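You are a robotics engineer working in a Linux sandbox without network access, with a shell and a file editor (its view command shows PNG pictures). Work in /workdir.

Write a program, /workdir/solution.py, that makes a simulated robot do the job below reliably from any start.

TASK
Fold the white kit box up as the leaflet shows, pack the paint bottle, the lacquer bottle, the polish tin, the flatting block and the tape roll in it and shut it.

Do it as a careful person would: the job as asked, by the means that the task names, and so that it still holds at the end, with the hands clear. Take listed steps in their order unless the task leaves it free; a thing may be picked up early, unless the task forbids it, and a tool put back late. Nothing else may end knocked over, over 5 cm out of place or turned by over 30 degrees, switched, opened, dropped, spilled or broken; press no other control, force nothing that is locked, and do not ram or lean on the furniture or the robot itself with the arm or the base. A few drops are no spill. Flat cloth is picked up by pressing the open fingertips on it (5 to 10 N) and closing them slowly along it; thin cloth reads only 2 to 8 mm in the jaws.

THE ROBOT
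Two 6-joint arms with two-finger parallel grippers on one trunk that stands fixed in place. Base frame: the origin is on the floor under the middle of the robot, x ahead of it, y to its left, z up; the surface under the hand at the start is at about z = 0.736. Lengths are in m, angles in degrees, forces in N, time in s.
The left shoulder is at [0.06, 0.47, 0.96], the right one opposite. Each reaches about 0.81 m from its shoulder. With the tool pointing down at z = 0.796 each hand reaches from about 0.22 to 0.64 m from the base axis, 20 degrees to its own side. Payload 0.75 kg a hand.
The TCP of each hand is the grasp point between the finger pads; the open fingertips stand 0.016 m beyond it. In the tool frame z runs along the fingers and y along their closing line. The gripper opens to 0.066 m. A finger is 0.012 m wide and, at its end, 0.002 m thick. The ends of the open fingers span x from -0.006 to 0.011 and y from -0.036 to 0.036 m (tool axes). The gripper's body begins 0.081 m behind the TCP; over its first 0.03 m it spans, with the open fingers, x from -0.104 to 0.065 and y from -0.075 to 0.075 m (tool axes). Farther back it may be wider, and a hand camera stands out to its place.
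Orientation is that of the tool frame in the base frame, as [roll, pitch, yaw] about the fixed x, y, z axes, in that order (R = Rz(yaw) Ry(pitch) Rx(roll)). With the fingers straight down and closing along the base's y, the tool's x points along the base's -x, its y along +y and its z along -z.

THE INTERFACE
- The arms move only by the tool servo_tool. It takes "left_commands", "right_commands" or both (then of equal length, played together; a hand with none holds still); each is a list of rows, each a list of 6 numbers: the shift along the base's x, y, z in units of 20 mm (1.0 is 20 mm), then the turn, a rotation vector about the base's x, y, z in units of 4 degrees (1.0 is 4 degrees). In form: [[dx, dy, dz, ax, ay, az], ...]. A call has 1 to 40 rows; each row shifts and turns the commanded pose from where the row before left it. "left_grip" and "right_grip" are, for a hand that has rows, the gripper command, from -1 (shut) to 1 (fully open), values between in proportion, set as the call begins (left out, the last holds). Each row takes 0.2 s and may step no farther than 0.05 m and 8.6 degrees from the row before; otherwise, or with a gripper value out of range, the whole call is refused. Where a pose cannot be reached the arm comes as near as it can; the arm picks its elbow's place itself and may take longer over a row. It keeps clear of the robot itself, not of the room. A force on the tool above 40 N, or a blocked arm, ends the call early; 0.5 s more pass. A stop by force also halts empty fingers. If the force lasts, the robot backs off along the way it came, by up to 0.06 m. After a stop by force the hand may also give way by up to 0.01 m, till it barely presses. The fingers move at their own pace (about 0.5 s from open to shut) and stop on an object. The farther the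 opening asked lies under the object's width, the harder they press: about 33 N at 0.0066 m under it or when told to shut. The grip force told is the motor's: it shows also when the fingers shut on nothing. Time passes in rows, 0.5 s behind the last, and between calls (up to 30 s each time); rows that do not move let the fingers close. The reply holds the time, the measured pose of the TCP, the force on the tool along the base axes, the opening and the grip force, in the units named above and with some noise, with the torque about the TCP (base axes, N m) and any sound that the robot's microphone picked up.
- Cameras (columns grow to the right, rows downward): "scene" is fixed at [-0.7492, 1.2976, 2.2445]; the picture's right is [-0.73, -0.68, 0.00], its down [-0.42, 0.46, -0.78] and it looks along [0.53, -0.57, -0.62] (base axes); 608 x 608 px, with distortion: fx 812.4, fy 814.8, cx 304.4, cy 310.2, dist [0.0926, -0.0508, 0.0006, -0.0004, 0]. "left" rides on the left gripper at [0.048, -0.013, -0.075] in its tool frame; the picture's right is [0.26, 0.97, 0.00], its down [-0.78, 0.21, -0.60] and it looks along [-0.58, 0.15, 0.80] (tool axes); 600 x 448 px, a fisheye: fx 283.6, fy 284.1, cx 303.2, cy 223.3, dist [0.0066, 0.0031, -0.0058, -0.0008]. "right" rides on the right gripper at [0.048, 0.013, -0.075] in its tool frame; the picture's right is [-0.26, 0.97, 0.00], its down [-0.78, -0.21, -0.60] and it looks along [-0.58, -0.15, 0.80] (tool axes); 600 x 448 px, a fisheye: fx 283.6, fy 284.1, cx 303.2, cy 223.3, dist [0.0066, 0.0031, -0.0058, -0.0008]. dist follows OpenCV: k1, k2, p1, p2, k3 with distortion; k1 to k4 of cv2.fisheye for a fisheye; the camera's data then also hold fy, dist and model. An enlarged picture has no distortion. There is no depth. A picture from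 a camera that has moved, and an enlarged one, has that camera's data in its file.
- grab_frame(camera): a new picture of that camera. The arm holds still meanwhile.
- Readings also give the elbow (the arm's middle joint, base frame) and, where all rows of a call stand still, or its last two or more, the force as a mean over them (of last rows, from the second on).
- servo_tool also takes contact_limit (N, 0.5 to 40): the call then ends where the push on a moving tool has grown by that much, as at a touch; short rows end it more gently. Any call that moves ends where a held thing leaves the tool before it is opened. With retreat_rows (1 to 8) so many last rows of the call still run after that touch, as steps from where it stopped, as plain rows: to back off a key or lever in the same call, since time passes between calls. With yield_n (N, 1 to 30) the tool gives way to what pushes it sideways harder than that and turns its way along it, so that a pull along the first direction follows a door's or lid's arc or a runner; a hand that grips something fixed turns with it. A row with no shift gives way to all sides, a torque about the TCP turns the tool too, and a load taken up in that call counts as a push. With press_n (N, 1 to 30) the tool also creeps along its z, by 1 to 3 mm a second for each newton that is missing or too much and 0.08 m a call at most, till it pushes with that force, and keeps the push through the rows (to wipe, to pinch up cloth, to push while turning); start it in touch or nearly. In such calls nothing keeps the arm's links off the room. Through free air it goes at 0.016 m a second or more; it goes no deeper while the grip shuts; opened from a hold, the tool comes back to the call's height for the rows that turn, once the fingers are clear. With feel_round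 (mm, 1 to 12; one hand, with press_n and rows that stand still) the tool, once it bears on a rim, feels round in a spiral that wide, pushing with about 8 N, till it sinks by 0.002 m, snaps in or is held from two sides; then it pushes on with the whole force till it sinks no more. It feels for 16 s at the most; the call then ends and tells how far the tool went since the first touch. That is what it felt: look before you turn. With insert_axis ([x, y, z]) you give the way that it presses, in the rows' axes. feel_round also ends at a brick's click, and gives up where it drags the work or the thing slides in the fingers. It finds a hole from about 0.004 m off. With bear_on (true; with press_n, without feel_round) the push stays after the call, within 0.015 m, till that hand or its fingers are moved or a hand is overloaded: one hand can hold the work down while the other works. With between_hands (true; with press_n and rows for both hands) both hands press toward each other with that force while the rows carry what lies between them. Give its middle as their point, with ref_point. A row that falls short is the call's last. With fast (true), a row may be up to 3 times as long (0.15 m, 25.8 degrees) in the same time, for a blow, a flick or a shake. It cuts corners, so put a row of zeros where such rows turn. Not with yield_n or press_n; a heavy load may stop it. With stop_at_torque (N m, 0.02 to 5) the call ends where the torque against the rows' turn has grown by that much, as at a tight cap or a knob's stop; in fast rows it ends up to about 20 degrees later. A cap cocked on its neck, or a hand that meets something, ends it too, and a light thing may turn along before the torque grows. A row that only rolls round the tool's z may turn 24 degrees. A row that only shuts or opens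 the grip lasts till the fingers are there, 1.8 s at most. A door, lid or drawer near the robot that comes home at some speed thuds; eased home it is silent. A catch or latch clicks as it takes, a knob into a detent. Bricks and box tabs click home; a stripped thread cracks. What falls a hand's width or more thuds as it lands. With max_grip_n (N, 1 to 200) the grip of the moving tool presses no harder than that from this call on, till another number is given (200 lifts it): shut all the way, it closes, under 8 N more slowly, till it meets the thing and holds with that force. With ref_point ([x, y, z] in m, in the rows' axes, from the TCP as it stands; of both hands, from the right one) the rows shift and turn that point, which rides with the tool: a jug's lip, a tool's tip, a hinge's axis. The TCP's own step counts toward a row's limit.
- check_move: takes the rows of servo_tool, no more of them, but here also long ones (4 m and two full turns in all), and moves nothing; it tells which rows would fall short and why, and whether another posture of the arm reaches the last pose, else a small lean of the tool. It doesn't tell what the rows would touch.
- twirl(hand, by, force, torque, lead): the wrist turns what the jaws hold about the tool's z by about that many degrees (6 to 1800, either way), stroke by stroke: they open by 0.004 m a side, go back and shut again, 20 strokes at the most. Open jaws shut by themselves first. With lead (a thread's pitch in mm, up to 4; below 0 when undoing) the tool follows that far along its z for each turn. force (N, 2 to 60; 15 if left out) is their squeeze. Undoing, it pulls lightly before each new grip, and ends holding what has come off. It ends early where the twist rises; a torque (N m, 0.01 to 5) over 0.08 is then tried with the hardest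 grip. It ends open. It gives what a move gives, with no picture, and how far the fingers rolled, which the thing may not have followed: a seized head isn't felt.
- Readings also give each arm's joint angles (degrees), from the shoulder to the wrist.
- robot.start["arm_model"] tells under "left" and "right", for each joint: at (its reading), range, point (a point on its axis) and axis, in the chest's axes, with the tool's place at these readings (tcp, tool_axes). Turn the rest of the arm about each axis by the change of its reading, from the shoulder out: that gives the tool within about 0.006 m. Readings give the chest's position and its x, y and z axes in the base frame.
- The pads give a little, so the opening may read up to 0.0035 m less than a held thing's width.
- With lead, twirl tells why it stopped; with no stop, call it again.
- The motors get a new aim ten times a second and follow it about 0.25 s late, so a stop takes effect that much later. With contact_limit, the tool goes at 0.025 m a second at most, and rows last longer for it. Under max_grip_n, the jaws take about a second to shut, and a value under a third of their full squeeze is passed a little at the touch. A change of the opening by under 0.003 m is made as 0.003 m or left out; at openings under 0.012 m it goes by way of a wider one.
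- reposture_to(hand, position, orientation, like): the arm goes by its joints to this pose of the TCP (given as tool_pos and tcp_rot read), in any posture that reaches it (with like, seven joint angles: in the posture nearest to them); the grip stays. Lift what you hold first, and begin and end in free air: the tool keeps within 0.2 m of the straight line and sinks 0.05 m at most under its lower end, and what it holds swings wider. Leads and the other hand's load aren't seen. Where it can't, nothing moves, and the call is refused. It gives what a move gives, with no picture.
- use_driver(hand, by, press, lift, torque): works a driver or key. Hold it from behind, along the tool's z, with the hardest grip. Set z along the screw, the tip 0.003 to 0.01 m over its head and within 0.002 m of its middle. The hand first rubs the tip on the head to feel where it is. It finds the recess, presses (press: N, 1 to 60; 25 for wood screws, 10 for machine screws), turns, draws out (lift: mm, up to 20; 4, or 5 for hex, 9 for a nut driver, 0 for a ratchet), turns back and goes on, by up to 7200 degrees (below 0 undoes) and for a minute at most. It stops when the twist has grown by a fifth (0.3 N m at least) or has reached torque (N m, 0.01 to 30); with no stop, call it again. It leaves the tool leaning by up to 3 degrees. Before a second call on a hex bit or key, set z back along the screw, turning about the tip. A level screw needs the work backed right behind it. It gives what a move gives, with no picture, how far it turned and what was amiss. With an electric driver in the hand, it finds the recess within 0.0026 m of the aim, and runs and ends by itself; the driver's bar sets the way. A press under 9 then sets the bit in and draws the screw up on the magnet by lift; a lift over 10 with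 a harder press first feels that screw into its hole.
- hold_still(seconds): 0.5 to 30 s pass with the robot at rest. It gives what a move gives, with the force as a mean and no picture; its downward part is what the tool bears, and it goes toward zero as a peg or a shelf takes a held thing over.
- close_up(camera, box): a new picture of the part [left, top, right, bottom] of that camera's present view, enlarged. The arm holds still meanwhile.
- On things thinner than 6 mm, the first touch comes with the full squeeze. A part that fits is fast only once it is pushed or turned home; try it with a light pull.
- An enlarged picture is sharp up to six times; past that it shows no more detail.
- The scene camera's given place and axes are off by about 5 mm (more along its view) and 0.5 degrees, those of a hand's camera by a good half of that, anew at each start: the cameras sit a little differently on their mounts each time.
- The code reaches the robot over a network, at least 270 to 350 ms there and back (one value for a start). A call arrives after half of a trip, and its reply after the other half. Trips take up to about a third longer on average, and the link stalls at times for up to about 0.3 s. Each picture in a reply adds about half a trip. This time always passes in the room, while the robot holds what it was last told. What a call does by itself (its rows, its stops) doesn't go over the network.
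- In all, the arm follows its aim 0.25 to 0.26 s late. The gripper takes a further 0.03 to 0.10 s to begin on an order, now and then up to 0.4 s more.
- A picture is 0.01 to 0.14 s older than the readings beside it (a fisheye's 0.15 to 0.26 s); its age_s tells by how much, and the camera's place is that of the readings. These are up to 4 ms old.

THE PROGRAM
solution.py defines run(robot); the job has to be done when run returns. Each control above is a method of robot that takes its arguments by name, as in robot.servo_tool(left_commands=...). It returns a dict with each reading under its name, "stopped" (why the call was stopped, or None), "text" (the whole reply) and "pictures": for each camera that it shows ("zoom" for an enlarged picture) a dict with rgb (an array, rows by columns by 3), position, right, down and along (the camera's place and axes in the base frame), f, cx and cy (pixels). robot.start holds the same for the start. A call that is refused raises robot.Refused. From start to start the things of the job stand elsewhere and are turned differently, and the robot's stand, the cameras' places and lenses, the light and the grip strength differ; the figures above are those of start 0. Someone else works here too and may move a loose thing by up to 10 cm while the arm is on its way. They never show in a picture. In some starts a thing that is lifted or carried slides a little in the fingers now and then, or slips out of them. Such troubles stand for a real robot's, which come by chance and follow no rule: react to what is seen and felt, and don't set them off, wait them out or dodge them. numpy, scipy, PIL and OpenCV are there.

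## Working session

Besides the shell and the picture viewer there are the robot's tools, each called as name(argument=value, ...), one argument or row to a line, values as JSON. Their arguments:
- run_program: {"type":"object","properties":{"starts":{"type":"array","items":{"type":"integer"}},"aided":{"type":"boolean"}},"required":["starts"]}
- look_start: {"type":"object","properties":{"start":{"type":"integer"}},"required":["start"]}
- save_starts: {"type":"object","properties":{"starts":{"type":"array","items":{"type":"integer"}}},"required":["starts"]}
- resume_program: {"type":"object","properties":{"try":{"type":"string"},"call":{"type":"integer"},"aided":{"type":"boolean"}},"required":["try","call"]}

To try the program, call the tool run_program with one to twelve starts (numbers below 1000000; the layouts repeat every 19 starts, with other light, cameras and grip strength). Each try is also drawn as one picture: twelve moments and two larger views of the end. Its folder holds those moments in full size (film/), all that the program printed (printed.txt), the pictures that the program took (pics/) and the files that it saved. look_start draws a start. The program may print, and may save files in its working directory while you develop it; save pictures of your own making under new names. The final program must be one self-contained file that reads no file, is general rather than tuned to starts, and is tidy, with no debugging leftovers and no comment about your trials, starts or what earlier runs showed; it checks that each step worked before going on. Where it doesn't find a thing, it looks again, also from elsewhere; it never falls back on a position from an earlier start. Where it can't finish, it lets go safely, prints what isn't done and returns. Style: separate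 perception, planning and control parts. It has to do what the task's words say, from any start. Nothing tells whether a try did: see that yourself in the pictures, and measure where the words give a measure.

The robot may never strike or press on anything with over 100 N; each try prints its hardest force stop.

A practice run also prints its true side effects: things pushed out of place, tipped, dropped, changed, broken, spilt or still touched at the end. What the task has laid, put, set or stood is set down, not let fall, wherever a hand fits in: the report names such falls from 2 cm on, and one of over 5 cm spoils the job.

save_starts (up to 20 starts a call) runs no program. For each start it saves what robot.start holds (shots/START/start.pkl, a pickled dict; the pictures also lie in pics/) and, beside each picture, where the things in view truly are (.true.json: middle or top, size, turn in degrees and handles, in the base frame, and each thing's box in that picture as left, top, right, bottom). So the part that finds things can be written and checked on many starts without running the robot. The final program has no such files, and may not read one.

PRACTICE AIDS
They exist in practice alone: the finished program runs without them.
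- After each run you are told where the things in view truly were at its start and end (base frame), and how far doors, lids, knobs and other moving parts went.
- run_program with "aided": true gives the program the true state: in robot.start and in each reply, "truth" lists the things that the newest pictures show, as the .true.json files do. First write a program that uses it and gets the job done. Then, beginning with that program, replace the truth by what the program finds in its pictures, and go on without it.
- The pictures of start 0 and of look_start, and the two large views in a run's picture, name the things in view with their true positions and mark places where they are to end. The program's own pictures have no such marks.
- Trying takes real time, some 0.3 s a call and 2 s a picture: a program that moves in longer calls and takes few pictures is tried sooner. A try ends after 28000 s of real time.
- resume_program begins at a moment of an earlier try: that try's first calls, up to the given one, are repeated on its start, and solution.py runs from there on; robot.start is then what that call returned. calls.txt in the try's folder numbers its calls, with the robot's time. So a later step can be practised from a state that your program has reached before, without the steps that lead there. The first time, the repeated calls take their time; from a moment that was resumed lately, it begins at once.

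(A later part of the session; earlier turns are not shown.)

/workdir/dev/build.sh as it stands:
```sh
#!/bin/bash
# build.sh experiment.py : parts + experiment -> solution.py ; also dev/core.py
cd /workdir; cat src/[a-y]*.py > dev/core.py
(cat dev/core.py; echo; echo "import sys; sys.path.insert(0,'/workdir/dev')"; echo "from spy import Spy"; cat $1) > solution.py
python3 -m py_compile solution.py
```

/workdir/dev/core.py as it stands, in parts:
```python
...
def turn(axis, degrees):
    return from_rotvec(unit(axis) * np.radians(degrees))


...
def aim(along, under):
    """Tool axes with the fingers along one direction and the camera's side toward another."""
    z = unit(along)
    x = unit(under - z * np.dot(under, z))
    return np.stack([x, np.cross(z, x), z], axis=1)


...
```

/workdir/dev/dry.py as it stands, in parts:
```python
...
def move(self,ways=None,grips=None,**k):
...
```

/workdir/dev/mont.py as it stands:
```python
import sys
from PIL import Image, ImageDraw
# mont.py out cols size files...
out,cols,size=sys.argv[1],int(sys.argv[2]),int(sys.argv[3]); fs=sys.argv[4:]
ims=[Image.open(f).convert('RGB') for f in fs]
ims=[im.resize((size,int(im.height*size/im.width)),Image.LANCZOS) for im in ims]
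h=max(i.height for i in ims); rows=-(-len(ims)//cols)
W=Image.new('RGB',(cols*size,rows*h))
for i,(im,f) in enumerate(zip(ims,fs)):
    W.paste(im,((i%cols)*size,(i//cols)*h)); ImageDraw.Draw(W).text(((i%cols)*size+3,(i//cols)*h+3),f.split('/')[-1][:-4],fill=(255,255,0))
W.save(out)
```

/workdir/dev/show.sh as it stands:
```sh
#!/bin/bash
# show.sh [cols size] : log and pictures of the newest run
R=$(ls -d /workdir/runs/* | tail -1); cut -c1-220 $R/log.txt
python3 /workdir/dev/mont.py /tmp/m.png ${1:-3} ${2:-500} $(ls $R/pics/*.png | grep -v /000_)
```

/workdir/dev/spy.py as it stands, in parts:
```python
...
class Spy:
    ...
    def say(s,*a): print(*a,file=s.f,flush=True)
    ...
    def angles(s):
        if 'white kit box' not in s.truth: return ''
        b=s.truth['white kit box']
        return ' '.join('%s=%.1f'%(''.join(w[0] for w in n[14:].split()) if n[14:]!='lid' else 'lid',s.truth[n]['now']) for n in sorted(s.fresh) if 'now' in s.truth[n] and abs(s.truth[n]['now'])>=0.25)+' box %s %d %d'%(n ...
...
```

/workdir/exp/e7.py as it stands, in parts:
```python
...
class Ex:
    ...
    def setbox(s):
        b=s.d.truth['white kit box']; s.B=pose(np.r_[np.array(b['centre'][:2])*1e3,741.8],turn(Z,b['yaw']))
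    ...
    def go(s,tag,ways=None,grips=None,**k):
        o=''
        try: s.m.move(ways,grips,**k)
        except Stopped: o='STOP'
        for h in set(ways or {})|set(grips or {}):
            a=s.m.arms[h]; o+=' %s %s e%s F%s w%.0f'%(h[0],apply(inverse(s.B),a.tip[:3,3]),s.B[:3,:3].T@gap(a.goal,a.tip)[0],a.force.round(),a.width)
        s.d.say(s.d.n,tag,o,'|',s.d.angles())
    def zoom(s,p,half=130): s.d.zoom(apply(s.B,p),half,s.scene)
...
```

```bash
cd /workdir && cat runs/023_start6/log.txt; cat runs/022_start6/calls.txt | cut -c1-150 | head -14
```

```text
2 up  l [-20.2  -5.3   8. ] e[-0.2 -0.3 -0. ] F[-8. 10.  6.] w0 |  box [390, -50, 742] 0 0
3 press  l [-20.   -4.7   3.6] e[0.  0.3 0.6] F[ 3. -6. 17.] w0 |  box [390, -50, 742] 0 0
4 up  r [132.3  -0.5  16.1] e[-1.5 -0.4 -0.8] F[-18. -11.   5.] w50 |  box [390, -50, 742] 0 0
5 press  r [133.   -1.8   5.9] e[ 1.3 -1.8  0.5] F[12.  5.  9.] w50 |  box [390, -50, 742] 0 0
6 in  r [121.7  -2.2   6.1] e[-1.  -2.1  0.7] F[28.  8. -4.] w52 |  box [390, -50, 742] 0 0
7 arc  r [85.8  5.4 35.4] e[-15.7   5.5 -11.7] F[19. 12. -7.] w50 |  box [387, -50, 742] 0 0
1 0.2 s close_up
2 5.0 s servo_tool
3 6.6 s servo_tool
4 11.2 s servo_tool
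5 12.9 s servo_tool
6 14.5 s servo_tool
7 17.8 s servo_tool
8 19.5 s servo_tool
9 20.9 s servo_tool
10 31.7 s hold_still
11 33.8 s servo_tool
12 35.5 s servo_tool
13 37.4 s servo_tool
14 39.0 s servo_tool
```

```bash
cd /workdir && cat exp/head6.py - > exp/e7.py <<'EOF'
def main(e):
    W=e.W; L,R='left','right'; A=e.m.arms
    e.zoom([60,-20,0],150)
    RL=aim([0.3,-0.6,-1],Y)
    H=lambda z: W([-20,-5,z],RL)
    e.go('up',{L:[H(60),H(8)]},{L:0})
    A[L].loaded=True
    e.go('press',{L:[H(3),(H(3),-Z*16)]},speed=40)
    now=lambda: e.d.truth['white kit box right side']['now']
    for w,roll,fr,top in ((60,8,5,16),(60,8,7,16),(60,8,13,16),(60,20,7,16),(60,12,7,60),(60,12,9,60),(60,12,11,60),(60,12,7,60)):
        e.d.say('TRY',w,roll,fr,top)
        RR=turn(Y,roll)@aim([0,0.75,-1],-Y); s=np.sign(RR[0,1])
        P=lambda u,z,v=-15: W([u,v,z],RR,(6,s*w/2,0))
        A[R].loaded=False
        e.setbox()
        e.m.move({R:[P(158,40),P(158,6)]},{R:w})
        A[R].loaded=True
        e.go('in',{R:[P(154,-1.5),(P(154,-1.5),-Z*3),(P(147,-1.5),-Z*5-X*fr),(P(147,-1.5),-Z*5-X*(fr+2))]},speed=30)
        def arc(a):
            r=np.array([np.cos(np.radians(a)),0,np.sin(np.radians(a))]); t=np.cross(r,Y)
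            return P(96.5+51*r[0],51*r[2]-1.5), -r*fr+t*min(3,0.2*a)+Z*2
        for a in (8,16,24,32,45,60):
            if a>top: break
            e.go('a%d'%a,{R:arc(a)},speed=30)
            if now()<2: break
        if top<20:
            for i in range(4):
                if now()<2: break
                e.d.hold_still(seconds=4); e.d.say(e.d.angles())
        e.go('off',{R:P(160,30)})
        if now()>8: break
    else: return
    e.go('relax',{R:P(155,2)},speed=60)
    for u in (108,88,80,64,64):
        e.go('fold',{R:[P(140,6),P(u,30)]},speed=60)
        e.go('free',{R:[P(130,20),P(155,10)]},speed=60)
    e.d.hold_still(seconds=20); e.d.say(e.d.angles())
    e.go('fold',{R:[P(135,14),P(80,30),P(64,25),P(62,14)]},speed=60)
    e.go('free',{R:[P(80,30),P(130,20),P(155,10)]},speed=60)
    e.go('fold',{R:[P(135,14),P(80,30),P(64,25),P(62,6)]},speed=60)
    e.d.hold_still(seconds=30); e.d.say(e.d.angles())
    e.go('free',{R:[P(80,30),P(130,20),P(155,10)]},speed=60)
    for i in range(2): e.d.hold_still(seconds=30); e.d.say(e.d.angles())
EOF
dev/build.sh exp/e7.py; python3 dev/dry.py 6
```

```text
!! right [ 27.  68.  35.  45.  78. -65.] 473 [521. -60. 761.]
!! right [ 27.  70.  35.  46.  76. -66.] 472 [517. -60. 754.]
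!! right [ 28.  70.  37.  46.  75. -68.] 469 [517. -60. 754.]
!! right [ 28.  69.  38.  46.  75. -68.] 468 [510. -60. 754.]
!! right [ 27.  68.  36.  45.  78. -65.] 472 [523. -60. 785.]
```

run_program(
  starts=[6],
  aided=true,
)

```text
start 6: the program ran to its end; ended at 250 s after 59 calls; force stops 0; side effects: kit box is still touched; picture: runs/024_start6/film.png
truly, at the start (base frame, m): white kit box middle [0.39, -0.05, 0.742], turned 0.0 degrees; paint bottle middle [0.35, -0.336, 0.751], turned -85.0 degrees; white kit box inside top [0.39, -0.049, 0.743], turned 0.0 degrees; lacquer bottle middle [0.384, -0.455, 0.751], turned -91.0 degrees; polish tin middle [0.49, -0.34, 0.75], turned 131.0 degrees; flatting block middle [0.283, 0.336, 0.75], turned -37.0 degrees; tape roll middle [0.444, 0.369, 0.749], turned 100.0 degrees; white kit box back wall middle [0.39, 0.062, 0.742], turned to -0.0 degrees (shut 90.0, open 0.0); white kit box left back ear middle [0.268, 0.062, 0.742], turned to 0.0 degrees (shut 90.0, open 0.0); white kit box lid middle [0.39, 0.169, 0.742], turned to 0.0 degrees (shut 90.0, open 0.0); white kit box left lid wing middle [0.279, 0.172, 0.742], turned to 0.0 degrees (shut 90.0, open 0.0); white kit box left side middle [0.268, -0.05, 0.742], turned to 0.0 degrees (shut 90.0, open 0.0); white kit box right back ear middle [0.512, 0.061, 0.742], turned to 0.0 degrees (shut 90.0, open 0.0); white kit box right lid wing middle [0.502, 0.172, 0.742], turned to 0.0 degrees (shut 90.0, open 0.0); white kit box left front ear middle [0.268, -0.163, 0.742], turned to -0.0 degrees (shut 90.0, open 0.0); white kit box right side middle [0.512, -0.05, 0.742], turned to 0.0 degrees (shut 90.0, open 0.0)
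truly, at the end (base frame, m): white kit box middle [0.385, -0.05, 0.742], turned -1.0 degrees; paint bottle middle [0.35, -0.336, 0.751], turned -85.0 degrees; white kit box inside top [0.385, -0.049, 0.743], turned -1.0 degrees; lacquer bottle middle [0.384, -0.455, 0.751], turned -91.0 degrees; polish tin middle [0.49, -0.34, 0.75], turned 131.0 degrees; flatting block middle [0.283, 0.336, 0.75], turned -37.0 degrees; tape roll middle [0.444, 0.369, 0.749], turned 100.0 degrees; white kit box right side middle [0.485, -0.052, 0.767], turned to 82.7 degrees (shut 90.0, open 0.0); white kit box left side middle [0.263, -0.048, 0.742], turned to 0.0 degrees (shut 90.0, open 0.0); white kit box right front ear middle [0.483, -0.164, 0.767], turned to -0.8 degrees (shut 90.0, open 0.0); white kit box back wall middle [0.387, 0.062, 0.742], turned to 0.0 degrees (shut 90.0, open 0.0); white kit box front wall middle [0.383, -0.162, 0.742], turned to 0.0 degrees (shut 90.0, open 0.0); white kit box right back ear middle [0.487, 0.06, 0.767], turned to -0.8 degrees (shut 90.0, open 0.0); white kit box wall top middle [0.383, -0.191, 0.742], turned to -0.0 degrees (shut 90.0, open 0.0); white kit box left back ear middle [0.265, 0.063, 0.742], turned to 0.0 degrees (shut 90.0, open 0.0); white kit box left front ear middle [0.261, -0.161, 0.742], turned to 0.0 degrees (shut 90.0, open 0.0)
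truly, parts that move: white kit box back wall turns from 90 (shut) to 0 (open) degrees: -0 at the start, -0 to -0 on the way, 0 at the end; white kit box left back ear turns from 90 (shut) to 0 (open) degrees: 0 at the start, 0 to 0 on the way, 0 at the end; white kit box lid turns from 90 (shut) to 0 (open) degrees: 0 at the start, 0 to 0 on the way, 0 at the end; white kit box left lid wing turns from 90 (shut) to 0 (open) degrees: 0 at the start, 0 to 0 on the way, 0 at the end; white kit box left side turns from 90 (shut) to 0 (open) degrees: 0 at the start, 0 to 0 on the way, 0 at the end; white kit box right back ear turns from 90 (shut) to 0 (open) degrees: 0 at the start, -8.8 to 0 on the way, -0.8 at the end; white kit box right lid wing turns from 90 (shut) to 0 (open) degrees: 0 at the start, 0 to 0 on the way, 0 at the end; white kit box left front ear turns from 90 (shut) to 0 (open) degrees: -0 at the start, -0 to -0 on the way, 0 at the end
```

```bash
cd /workdir && dev/show.sh 4 400 | tail -n +3
```

```text
TRY 60 8 5 16
5 in  r [118.7 -11.8   6.7] e[ 0.9 -1.6  0.4] F[10. -2.  7.] w61 |  box [390, -50, 742] 0 0
6 a8  r [117.8 -11.5  10.2] e[ 0.  -1.3 -3.1] F[ 1. -3. -9.] w60 | rs=3.5 box [390, -50, 742] 0 0
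7 a16  r [109.3  -3.1  20.1] e[-7.   7.1 -0.2] F[18. 11. -8.] w60 |  box [390, -50, 742] 0 0
8 off  r [132.2  -9.5  37.8] e[1.4 0.7 0. ] F[-19. -11.   4.] w60 |  box [390, -50, 742] 0 0
TRY 60 8 7 16
10 in  r [118.5 -10.3   6.9] e[ 0.7 -0.1  0.6] F[18.  2.  8.] w61 |  box [390, -50, 742] 0 0
11 a8  r [117.4  -9.8  11.5] e[-0.4  0.4 -1.9] F[ 16.   3. -10.] w61 | rs=5.0 box [390, -50, 742] 0 0
12 a16  r [116.  -10.1  18.8] e[-0.3  0.1 -1.5] F[ 25.   9. -11.] w61 | rs=13.6 box [390, -50, 742] 0 0
rs=13.6 box [390, -50, 742] 0 0
rs=13.6 box [390, -50, 742] 0 0
rs=13.5 box [390, -50, 742] 0 0
rs=13.5 box [390, -50, 742] 0 0
17 off  r [132.7  -9.8  39.1] e[1.9 0.4 1.3] F[-20. -10.   3.] w60 |  box [390, -50, 742] 0 0
TRY 60 8 13 16
19 in  r [115.   -9.4   6.8] e[-2.7  0.8  0.5] F[30.  6.  6.] w63 |  box [389, -50, 742] 0 0
20 a8  r [113.6  -9.6  11.2] e[-4.2  0.6 -2.1] F[11. -2. -8.] w61 | rs=4.7 box [387, -50, 742] 0 0
21 a16  r [112.2  -9.9  17.7] e[-4.1  0.3 -2.6] F[30.  9. -9.] w62 | rs=12.3 box [387, -50, 742] 0 0
rs=12.4 box [386, -50, 742] 0 0
rs=12.4 box [386, -50, 742] 0 0
rs=12.4 box [386, -50, 742] 0 0
rs=12.3 box [386, -50, 742] 0 0
26 off  r [132.5 -10.1  40.3] e[1.7 0.1 2.6] F[-8. -4.  3.] w60 |  box [386, -50, 742] 0 0
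TRY 60 20 7 16
28 in  r [121.5 -11.8  13.3] e[ 1.5 -1.6  1.2] F[30.  8.  7.] w61 |  box [386, -50, 742] 0 0
29 a8  r [120.3  -9.5  17.5] e[ 0.3  0.7 -1.7] F[ 1. -4. -7.] w60 | rs=3.8 box [386, -50, 742] 0 0
30 a16  r [106.6  -0.5  25.1] e[-11.9   9.7  -1.1] F[25. 12. -7.] w60 | rs=1.0 box [386, -50, 742] 0 0
31 off  r [134.4  -9.2  44.9] e[1.4 1.  1.2] F[-25. -12.   3.] w60 | rs=1.0 box [386, -50, 742] 0 0
TRY 60 12 7 60
33 in  r [120.5 -10.7   9.2] e[ 2.1 -0.5  0.9] F[ 8. -3.  8.] w61 | rs=1.0 box [386, -50, 742] 0 0
34 a8  r [117.9  -9.1  12.8] e[-0.5  1.1 -2.6] F[ 3. -2. -9.] w61 | rs=4.8 box [386, -50, 742] 0 0
35 a16  r [116.1  -9.1  21.2] e[-0.8  1.1 -1.1] F[30. 11. -9.] w61 | rs=14.5 box [386, -50, 742] 0 0
36 a24  r [114.5  -9.3  27.6] e[-0.   0.9 -1.4] F[29. 10. -9.] w61 | rs=21.9 box [386, -50, 742] 0 0
37 a32  r [111.8  -9.5  33.3] e[ 0.6  0.7 -2. ] F[27. 10. -7.] w61 | rs=29.3 box [386, -50, 742] 0 0
38 a45  r [104.5  -9.4  44.1] e[ 0.6  0.8 -0.3] F[25.  9. -6.] w61 | rs=43.9 box [386, -50, 742] 0 0
39 a60  r [93.1 -9.5 52. ] e[-0.3  0.7 -0.4] F[23.  9. -3.] w61 | rs=60.5 box [386, -50, 742] 0 0
40 off  r [131.7  -6.8  40.7] e[0.3 3.4 0.9] F[-20. -11.   4.] w60 | rs=27.4 box [386, -50, 742] 0 0
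41 relax  r [127.3  -8.8  13.1] e[0.9 1.4 1.3] F[-1. -1.  4.] w60 | rs=27.4 box [386, -50, 742] 0 0
42 fold  r [ 84.4 -10.4  40.1] e[ 5.  -0.2  0.4] F[20. 11. -8.] w60 | rs=67.7 box [386, -50, 742] 0 0
43 free  r [126.9  -8.8  21.2] e[0.5 1.4 1.5] F[-20. -10.   4.] w60 | rs=32.2 box [386, -50, 742] 0 0
44 fold  r [ 66.  -10.6  39.3] e[ 6.6 -0.4 -0.5] F[22. 12. -9.] w61 | rs=94.6 box [386, -50, 742] 0 0
45 free  r [127.3  -7.3  21. ] e[0.9 2.9 1.3] F[-21. -10.   4.] w60 | rs=46.6 box [386, -50, 742] 0 0
46 fold  r [ 61.1 -13.5  38.4] e[ 9.7 -3.3 -1.4] F[ 21.   9. -10.] w61 | rs=104.6 box [386, -50, 742] 0 0
47 free  r [128.2  -8.6  21. ] e[1.8 1.6 1.3] F[-20.  -9.   4.] w60 | rs=52.2 box [386, -50, 742] 0 0
48 fold  r [ 43.9 -12.1  43. ] e[ 8.5 -1.9  3.3] F[17.  7. -6.] w60 | rs=126.0 box [385, -50, 742] -1 0
49 free  r [126.9  -8.7  20.8] e[0.5 1.5 1.1] F[-20. -10.   4.] w60 | rs=63.8 box [385, -50, 742] -1 0
50 fold  r [ 43.8 -13.6  43.3] e[ 8.4 -3.4  3.6] F[18.  8. -6.] w60 | rs=125.6 box [385, -50, 742] -1 0
51 free  r [127.2  -8.7  22.2] e[0.8 1.5 2.5] F[-20. -10.   4.] w60 | rs=67.2 box [385, -50, 742] -1 0
rs=67.2 box [385, -50, 742] -1 0
53 fold  r [ 44.3 -13.5  32.6] e[10.9 -3.3  8.9] F[ 9.  0. 10.] w60 | rbe=-2.4 rfe=-2.4 rs=135.8 box [385, -50, 742] -1 0
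54 free  r [126.5  -9.1  22.1] e[0.1 1.1 2.4] F[-19. -10.   4.] w60 | rbe=-1.2 rfe=-1.2 rs=72.9 box [385, -50, 742] -1 0
55 fold  r [ 44.9 -10.9  30.9] e[11.5 -0.7 15.2] F[ 4. -2. 13.] w60 | rbe=-4.5 rfe=-4.5 rs=137.2 box [385, -50, 742] -1 0
rbe=-8.8 rfe=-8.8 rs=138.8 box [385, -50, 742] -1 0
57 free  r [125.9  -9.3  21.1] e[-0.5  0.9  1.4] F[-20. -10.   5.] w60 | rbe=-0.8 rfe=-0.8 rs=82.7 box [385, -50, 742] -1 0
rbe=-0.8 rfe=-0.8 rs=82.7 box [385, -50, 742] -1 0
rbe=-0.8 rfe=-0.8 rs=82.7 box [385, -50, 742] -1 0
```

```bash
cd /workdir
cat exp/head6.py - > exp/e8.py <<'EOF'
def main(e):
    W=e.W; L,R='left','right'; A=e.m.arms
    e.zoom([60,-20,0],150)
    w,roll=60,12
    RR=turn(Y,roll)@aim([0,0.75,-1],-Y); s=np.sign(RR[0,1])
    P=lambda u,z,v=-15: W([u,v,z],RR,(6,s*w/2,0))
    A[R].loaded=True
    for t in (0,0,0,0,30,30,60,120,0):
        e.go('fold',{R:[P(110,25),P(80,30),P(64,25),P(62,16)]},speed=60)
        for i in range(t//30): e.d.hold_still(seconds=30)
        e.d.say(t,e.d.angles())
        e.go('free',{R:[P(80,30),P(125,25)]},speed=60)
EOF
dev/build.sh exp/e8.py
```

```text
(no output)
```

resume_program(
  try="024_start6",
  call=57,
  aided=true,
)

```text
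start 6: the program ran to its end; ended at 480 s after 27 calls; force stops 0; side effects: kit box is still touched; picture: runs/025_start6/film.png
truly, at the start (base frame, m): white kit box middle [0.39, -0.05, 0.742], turned 0.0 degrees; paint bottle middle [0.35, -0.336, 0.751], turned -85.0 degrees; white kit box inside top [0.39, -0.049, 0.743], turned 0.0 degrees; lacquer bottle middle [0.384, -0.455, 0.751], turned -91.0 degrees; polish tin middle [0.49, -0.34, 0.75], turned 131.0 degrees; flatting block middle [0.283, 0.336, 0.75], turned -37.0 degrees; tape roll middle [0.444, 0.369, 0.749], turned 100.0 degrees; white kit box back wall middle [0.39, 0.062, 0.742], turned to -0.0 degrees (shut 90.0, open 0.0); white kit box left back ear middle [0.268, 0.062, 0.742], turned to 0.0 degrees (shut 90.0, open 0.0); white kit box lid middle [0.39, 0.169, 0.742], turned to 0.0 degrees (shut 90.0, open 0.0); white kit box left lid wing middle [0.279, 0.172, 0.742], turned to 0.0 degrees (shut 90.0, open 0.0); white kit box left side middle [0.268, -0.05, 0.742], turned to 0.0 degrees (shut 90.0, open 0.0); white kit box right back ear middle [0.512, 0.061, 0.742], turned to 0.0 degrees (shut 90.0, open 0.0); white kit box right lid wing middle [0.502, 0.172, 0.742], turned to 0.0 degrees (shut 90.0, open 0.0); white kit box left front ear middle [0.268, -0.163, 0.742], turned to -0.0 degrees (shut 90.0, open 0.0); white kit box right side middle [0.512, -0.05, 0.742], turned to 0.0 degrees (shut 90.0, open 0.0)
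truly, at the end (base frame, m): white kit box middle [0.384, -0.05, 0.742], turned -1.0 degrees; paint bottle middle [0.35, -0.336, 0.751], turned -85.0 degrees; white kit box inside top [0.384, -0.048, 0.743], turned -1.0 degrees; lacquer bottle middle [0.384, -0.455, 0.751], turned -91.0 degrees; polish tin middle [0.49, -0.34, 0.75], turned 131.0 degrees; flatting block middle [0.283, 0.336, 0.75], turned -37.0 degrees; tape roll middle [0.444, 0.369, 0.749], turned 100.0 degrees; white kit box right side middle [0.484, -0.052, 0.767], turned to 82.8 degrees (shut 90.0, open 0.0); white kit box right front ear middle [0.483, -0.164, 0.767], turned to -1.2 degrees (shut 90.0, open 0.0); white kit box left side middle [0.262, -0.048, 0.742], turned to 0.0 degrees (shut 90.0, open 0.0); white kit box back wall middle [0.386, 0.062, 0.742], turned to 0.0 degrees (shut 90.0, open 0.0); white kit box front wall middle [0.382, -0.162, 0.742], turned to 0.0 degrees (shut 90.0, open 0.0); white kit box right back ear middle [0.486, 0.06, 0.767], turned to -1.2 degrees (shut 90.0, open 0.0); white kit box wall top middle [0.382, -0.191, 0.742], turned to -0.0 degrees (shut 90.0, open 0.0); white kit box left back ear middle [0.264, 0.064, 0.742], turned to 0.0 degrees (shut 90.0, open 0.0); white kit box left front ear middle [0.26, -0.161, 0.742], turned to 0.0 degrees (shut 90.0, open 0.0)
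truly, parts that move: white kit box back wall turns from 90 (shut) to 0 (open) degrees: -0 at the start, -0 to -0 on the way, 0 at the end; white kit box left back ear turns from 90 (shut) to 0 (open) degrees: 0 at the start, 0 to 0 on the way, 0 at the end; white kit box lid turns from 90 (shut) to 0 (open) degrees: 0 at the start, 0 to 0 on the way, 0 at the end; white kit box left lid wing turns from 90 (shut) to 0 (open) degrees: 0 at the start, 0 to 0 on the way, 0 at the end; white kit box left side turns from 90 (shut) to 0 (open) degrees: 0 at the start, 0 to 0 on the way, 0 at the end; white kit box right back ear turns from 90 (shut) to 0 (open) degrees: 0 at the start, -8.8 to 0 on the way, -1.2 at the end; white kit box right lid wing turns from 90 (shut) to 0 (open) degrees: 0 at the start, 0 to 0 on the way, 0 at the end; white kit box left front ear turns from 90 (shut) to 0 (open) degrees: -0 at the start, -0 to -0 on the way, 0 at the end
```

```bash
cd /workdir; dev/show.sh 4 400
```

```text
2 fold  r [ 46.9 -13.5  29.3] e[13.5 -3.3  3.5] F[14.  2. 10.] w60 | rbe=-7.1 rfe=-7.1 rs=138.6 box [385, -50, 742] -1 0
0 rbe=-7.1 rfe=-7.1 rs=138.6 box [385, -50, 742] -1 0
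3 free  r [ 96.3 -11.5  27.5] e[-0.1 -1.3 -7.2] F[-17.  -9.   5.] w60 | rbe=-0.9 rfe=-0.9 rs=82.8 box [385, -50, 742] -1 0
4 fold  r [ 47.8 -13.2  29.6] e[14.4 -3.   3.9] F[ 7. -2. 12.] w60 | rbe=-4.3 rfe=-4.3 rs=137.0 box [385, -50, 742] -1 0
0 rbe=-4.3 rfe=-4.3 rs=137.0 box [385, -50, 742] -1 0
5 free  r [ 97.1 -11.5  27.1] e[ 0.7 -1.3 -7.6] F[-16.  -8.   4.] w60 | rbe=-0.9 rfe=-1.0 rs=82.8 box [385, -50, 742] -1 0
6 fold  r [ 47.1 -13.5  30.1] e[13.7 -3.3  4.4] F[ 9.  0. 11.] w60 | rbe=-4.6 rfe=-4.6 rs=137.2 box [385, -50, 742] -1 0
0 rbe=-4.6 rfe=-4.6 rs=137.2 box [385, -50, 742] -1 0
7 free  r [ 96.7 -12.1  27.2] e[ 0.3 -1.9 -7.5] F[-16.  -8.   3.] w60 | rbe=-0.8 rfe=-0.8 rs=82.8 box [385, -50, 742] -1 0
8 fold  r [ 46.8 -15.1  30.4] e[13.4 -4.9  4.7] F[11. -0. 11.] w60 | rbe=-4.5 rfe=-4.6 rs=137.2 box [385, -50, 742] -1 0
0 rbe=-4.5 rfe=-4.6 rs=137.2 box [385, -50, 742] -1 0
9 free  r [ 97.5 -11.9  27.4] e[ 1.1 -1.7 -7.4] F[-17.  -9.   3.] w60 | rbe=-1.0 rfe=-0.9 rs=82.8 box [385, -50, 742] -1 0
10 fold  r [ 47.6 -14.6  29.4] e[14.2 -4.4  3.7] F[ 8. -0. 11.] w60 | rbe=-4.8 rfe=-4.8 rs=137.2 box [385, -50, 742] -1 0
30 rbe=-8.4 rfe=-8.5 rs=138.7 box [385, -50, 742] -1 0
12 free  r [ 97.5 -12.8  27.1] e[ 1.1 -2.6 -7.6] F[-17.  -9.   3.] w60 | rbe=-0.8 rfe=-0.8 rs=82.8 box [385, -50, 742] -1 0
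13 fold  r [ 48.  -13.6  29.2] e[14.6 -3.4  3.5] F[ 8. -1. 12.] w60 | rbe=-4.5 rfe=-4.5 rs=137.1 box [385, -50, 742] -1 0
30 rbe=-6.6 rfe=-6.7 rs=137.8 box [385, -50, 742] -1 0
15 free  r [ 97.1 -13.3  28.4] e[ 0.7 -3.1 -6.3] F[-17.  -9.   4.] w60 | rbe=-0.9 rfe=-0.8 rs=82.8 box [385, -50, 742] -1 0
16 fold  r [ 47.9 -14.6  29.5] e[14.5 -4.4  3.7] F[ 9. -1. 11.] w60 | rbe=-3.7 rfe=-3.7 rs=136.6 box [385, -50, 742] -1 0
60 rbe=-6.2 rfe=-6.3 rs=137.6 box [384, -50, 742] -1 0
19 free  r [ 98.4 -12.9  27.9] e[ 2.  -2.7 -6.8] F[-17.  -9.   5.] w60 | rbe=-0.9 rfe=-0.9 rs=82.8 box [384, -50, 742] -1 0
20 fold  r [ 48.4 -14.5  29. ] e[15.  -4.3  3.3] F[10.  1. 11.] w60 | rbe=-3.2 rfe=-3.2 rs=136.5 box [384, -50, 742] -1 0
120 rbe=-6.6 rfe=-6.7 rs=137.8 box [384, -50, 742] -1 0
25 free  r [ 98.2 -12.8  26. ] e[ 1.8 -2.6 -8.7] F[-16.  -9.   4.] w60 | rbe=-0.9 rfe=-0.9 rs=82.8 box [384, -50, 742] -1 0
26 fold  r [ 49.1 -14.3  28.5] e[15.7 -4.1  2.8] F[10. -1. 10.] w60 | rbe=-2.2 rfe=-2.2 rs=135.6 box [384, -50, 742] -1 0
0 rbe=-2.2 rfe=-2.2 rs=135.6 box [384, -50, 742] -1 0
27 free  r [100.3 -12.3  27.2] e[ 3.9 -2.1 -7.6] F[-17.  -9.   4.] w60 | rbe=-1.2 rfe=-1.2 rs=82.8 box [384, -50, 742] -1 0
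```

```bash
cd /workdir && ls && wc -l src/*.py dev/* exp/* && ls runs | tail -30
```

```text
__pycache__
dev
exp
pics
runs
shots
solution.py
src
start0
    126 src/a_base.py
     79 src/b1_box.py
     49 src/b2_see.py
    134 src/c_control.py
      0 dev/__pycache__
      5 dev/build.sh
     46 dev/calfit.py
     18 dev/calmodel.py
    388 dev/core.py
     27 dev/dry.py
     22 dev/geom.py
     17 dev/id.py
     28 dev/id2.py
     18 dev/id3.py
     30 dev/kin.py
     70 dev/lib0.py
     11 dev/mont.py
      9 dev/rect.py
      4 dev/show.sh
     29 dev/spy.py
     16 dev/top.py
     21 exp/cal.py
     44 exp/e1.py
     58 exp/e2.py
     51 exp/e3.py
     50 exp/e4.py
     54 exp/e5.py
     54 exp/e6.py
     74 exp/e7.py
     43 exp/e8.py
     31 exp/head6.py
   1606 totalwc: dev/__pycache__: Is a directory
```

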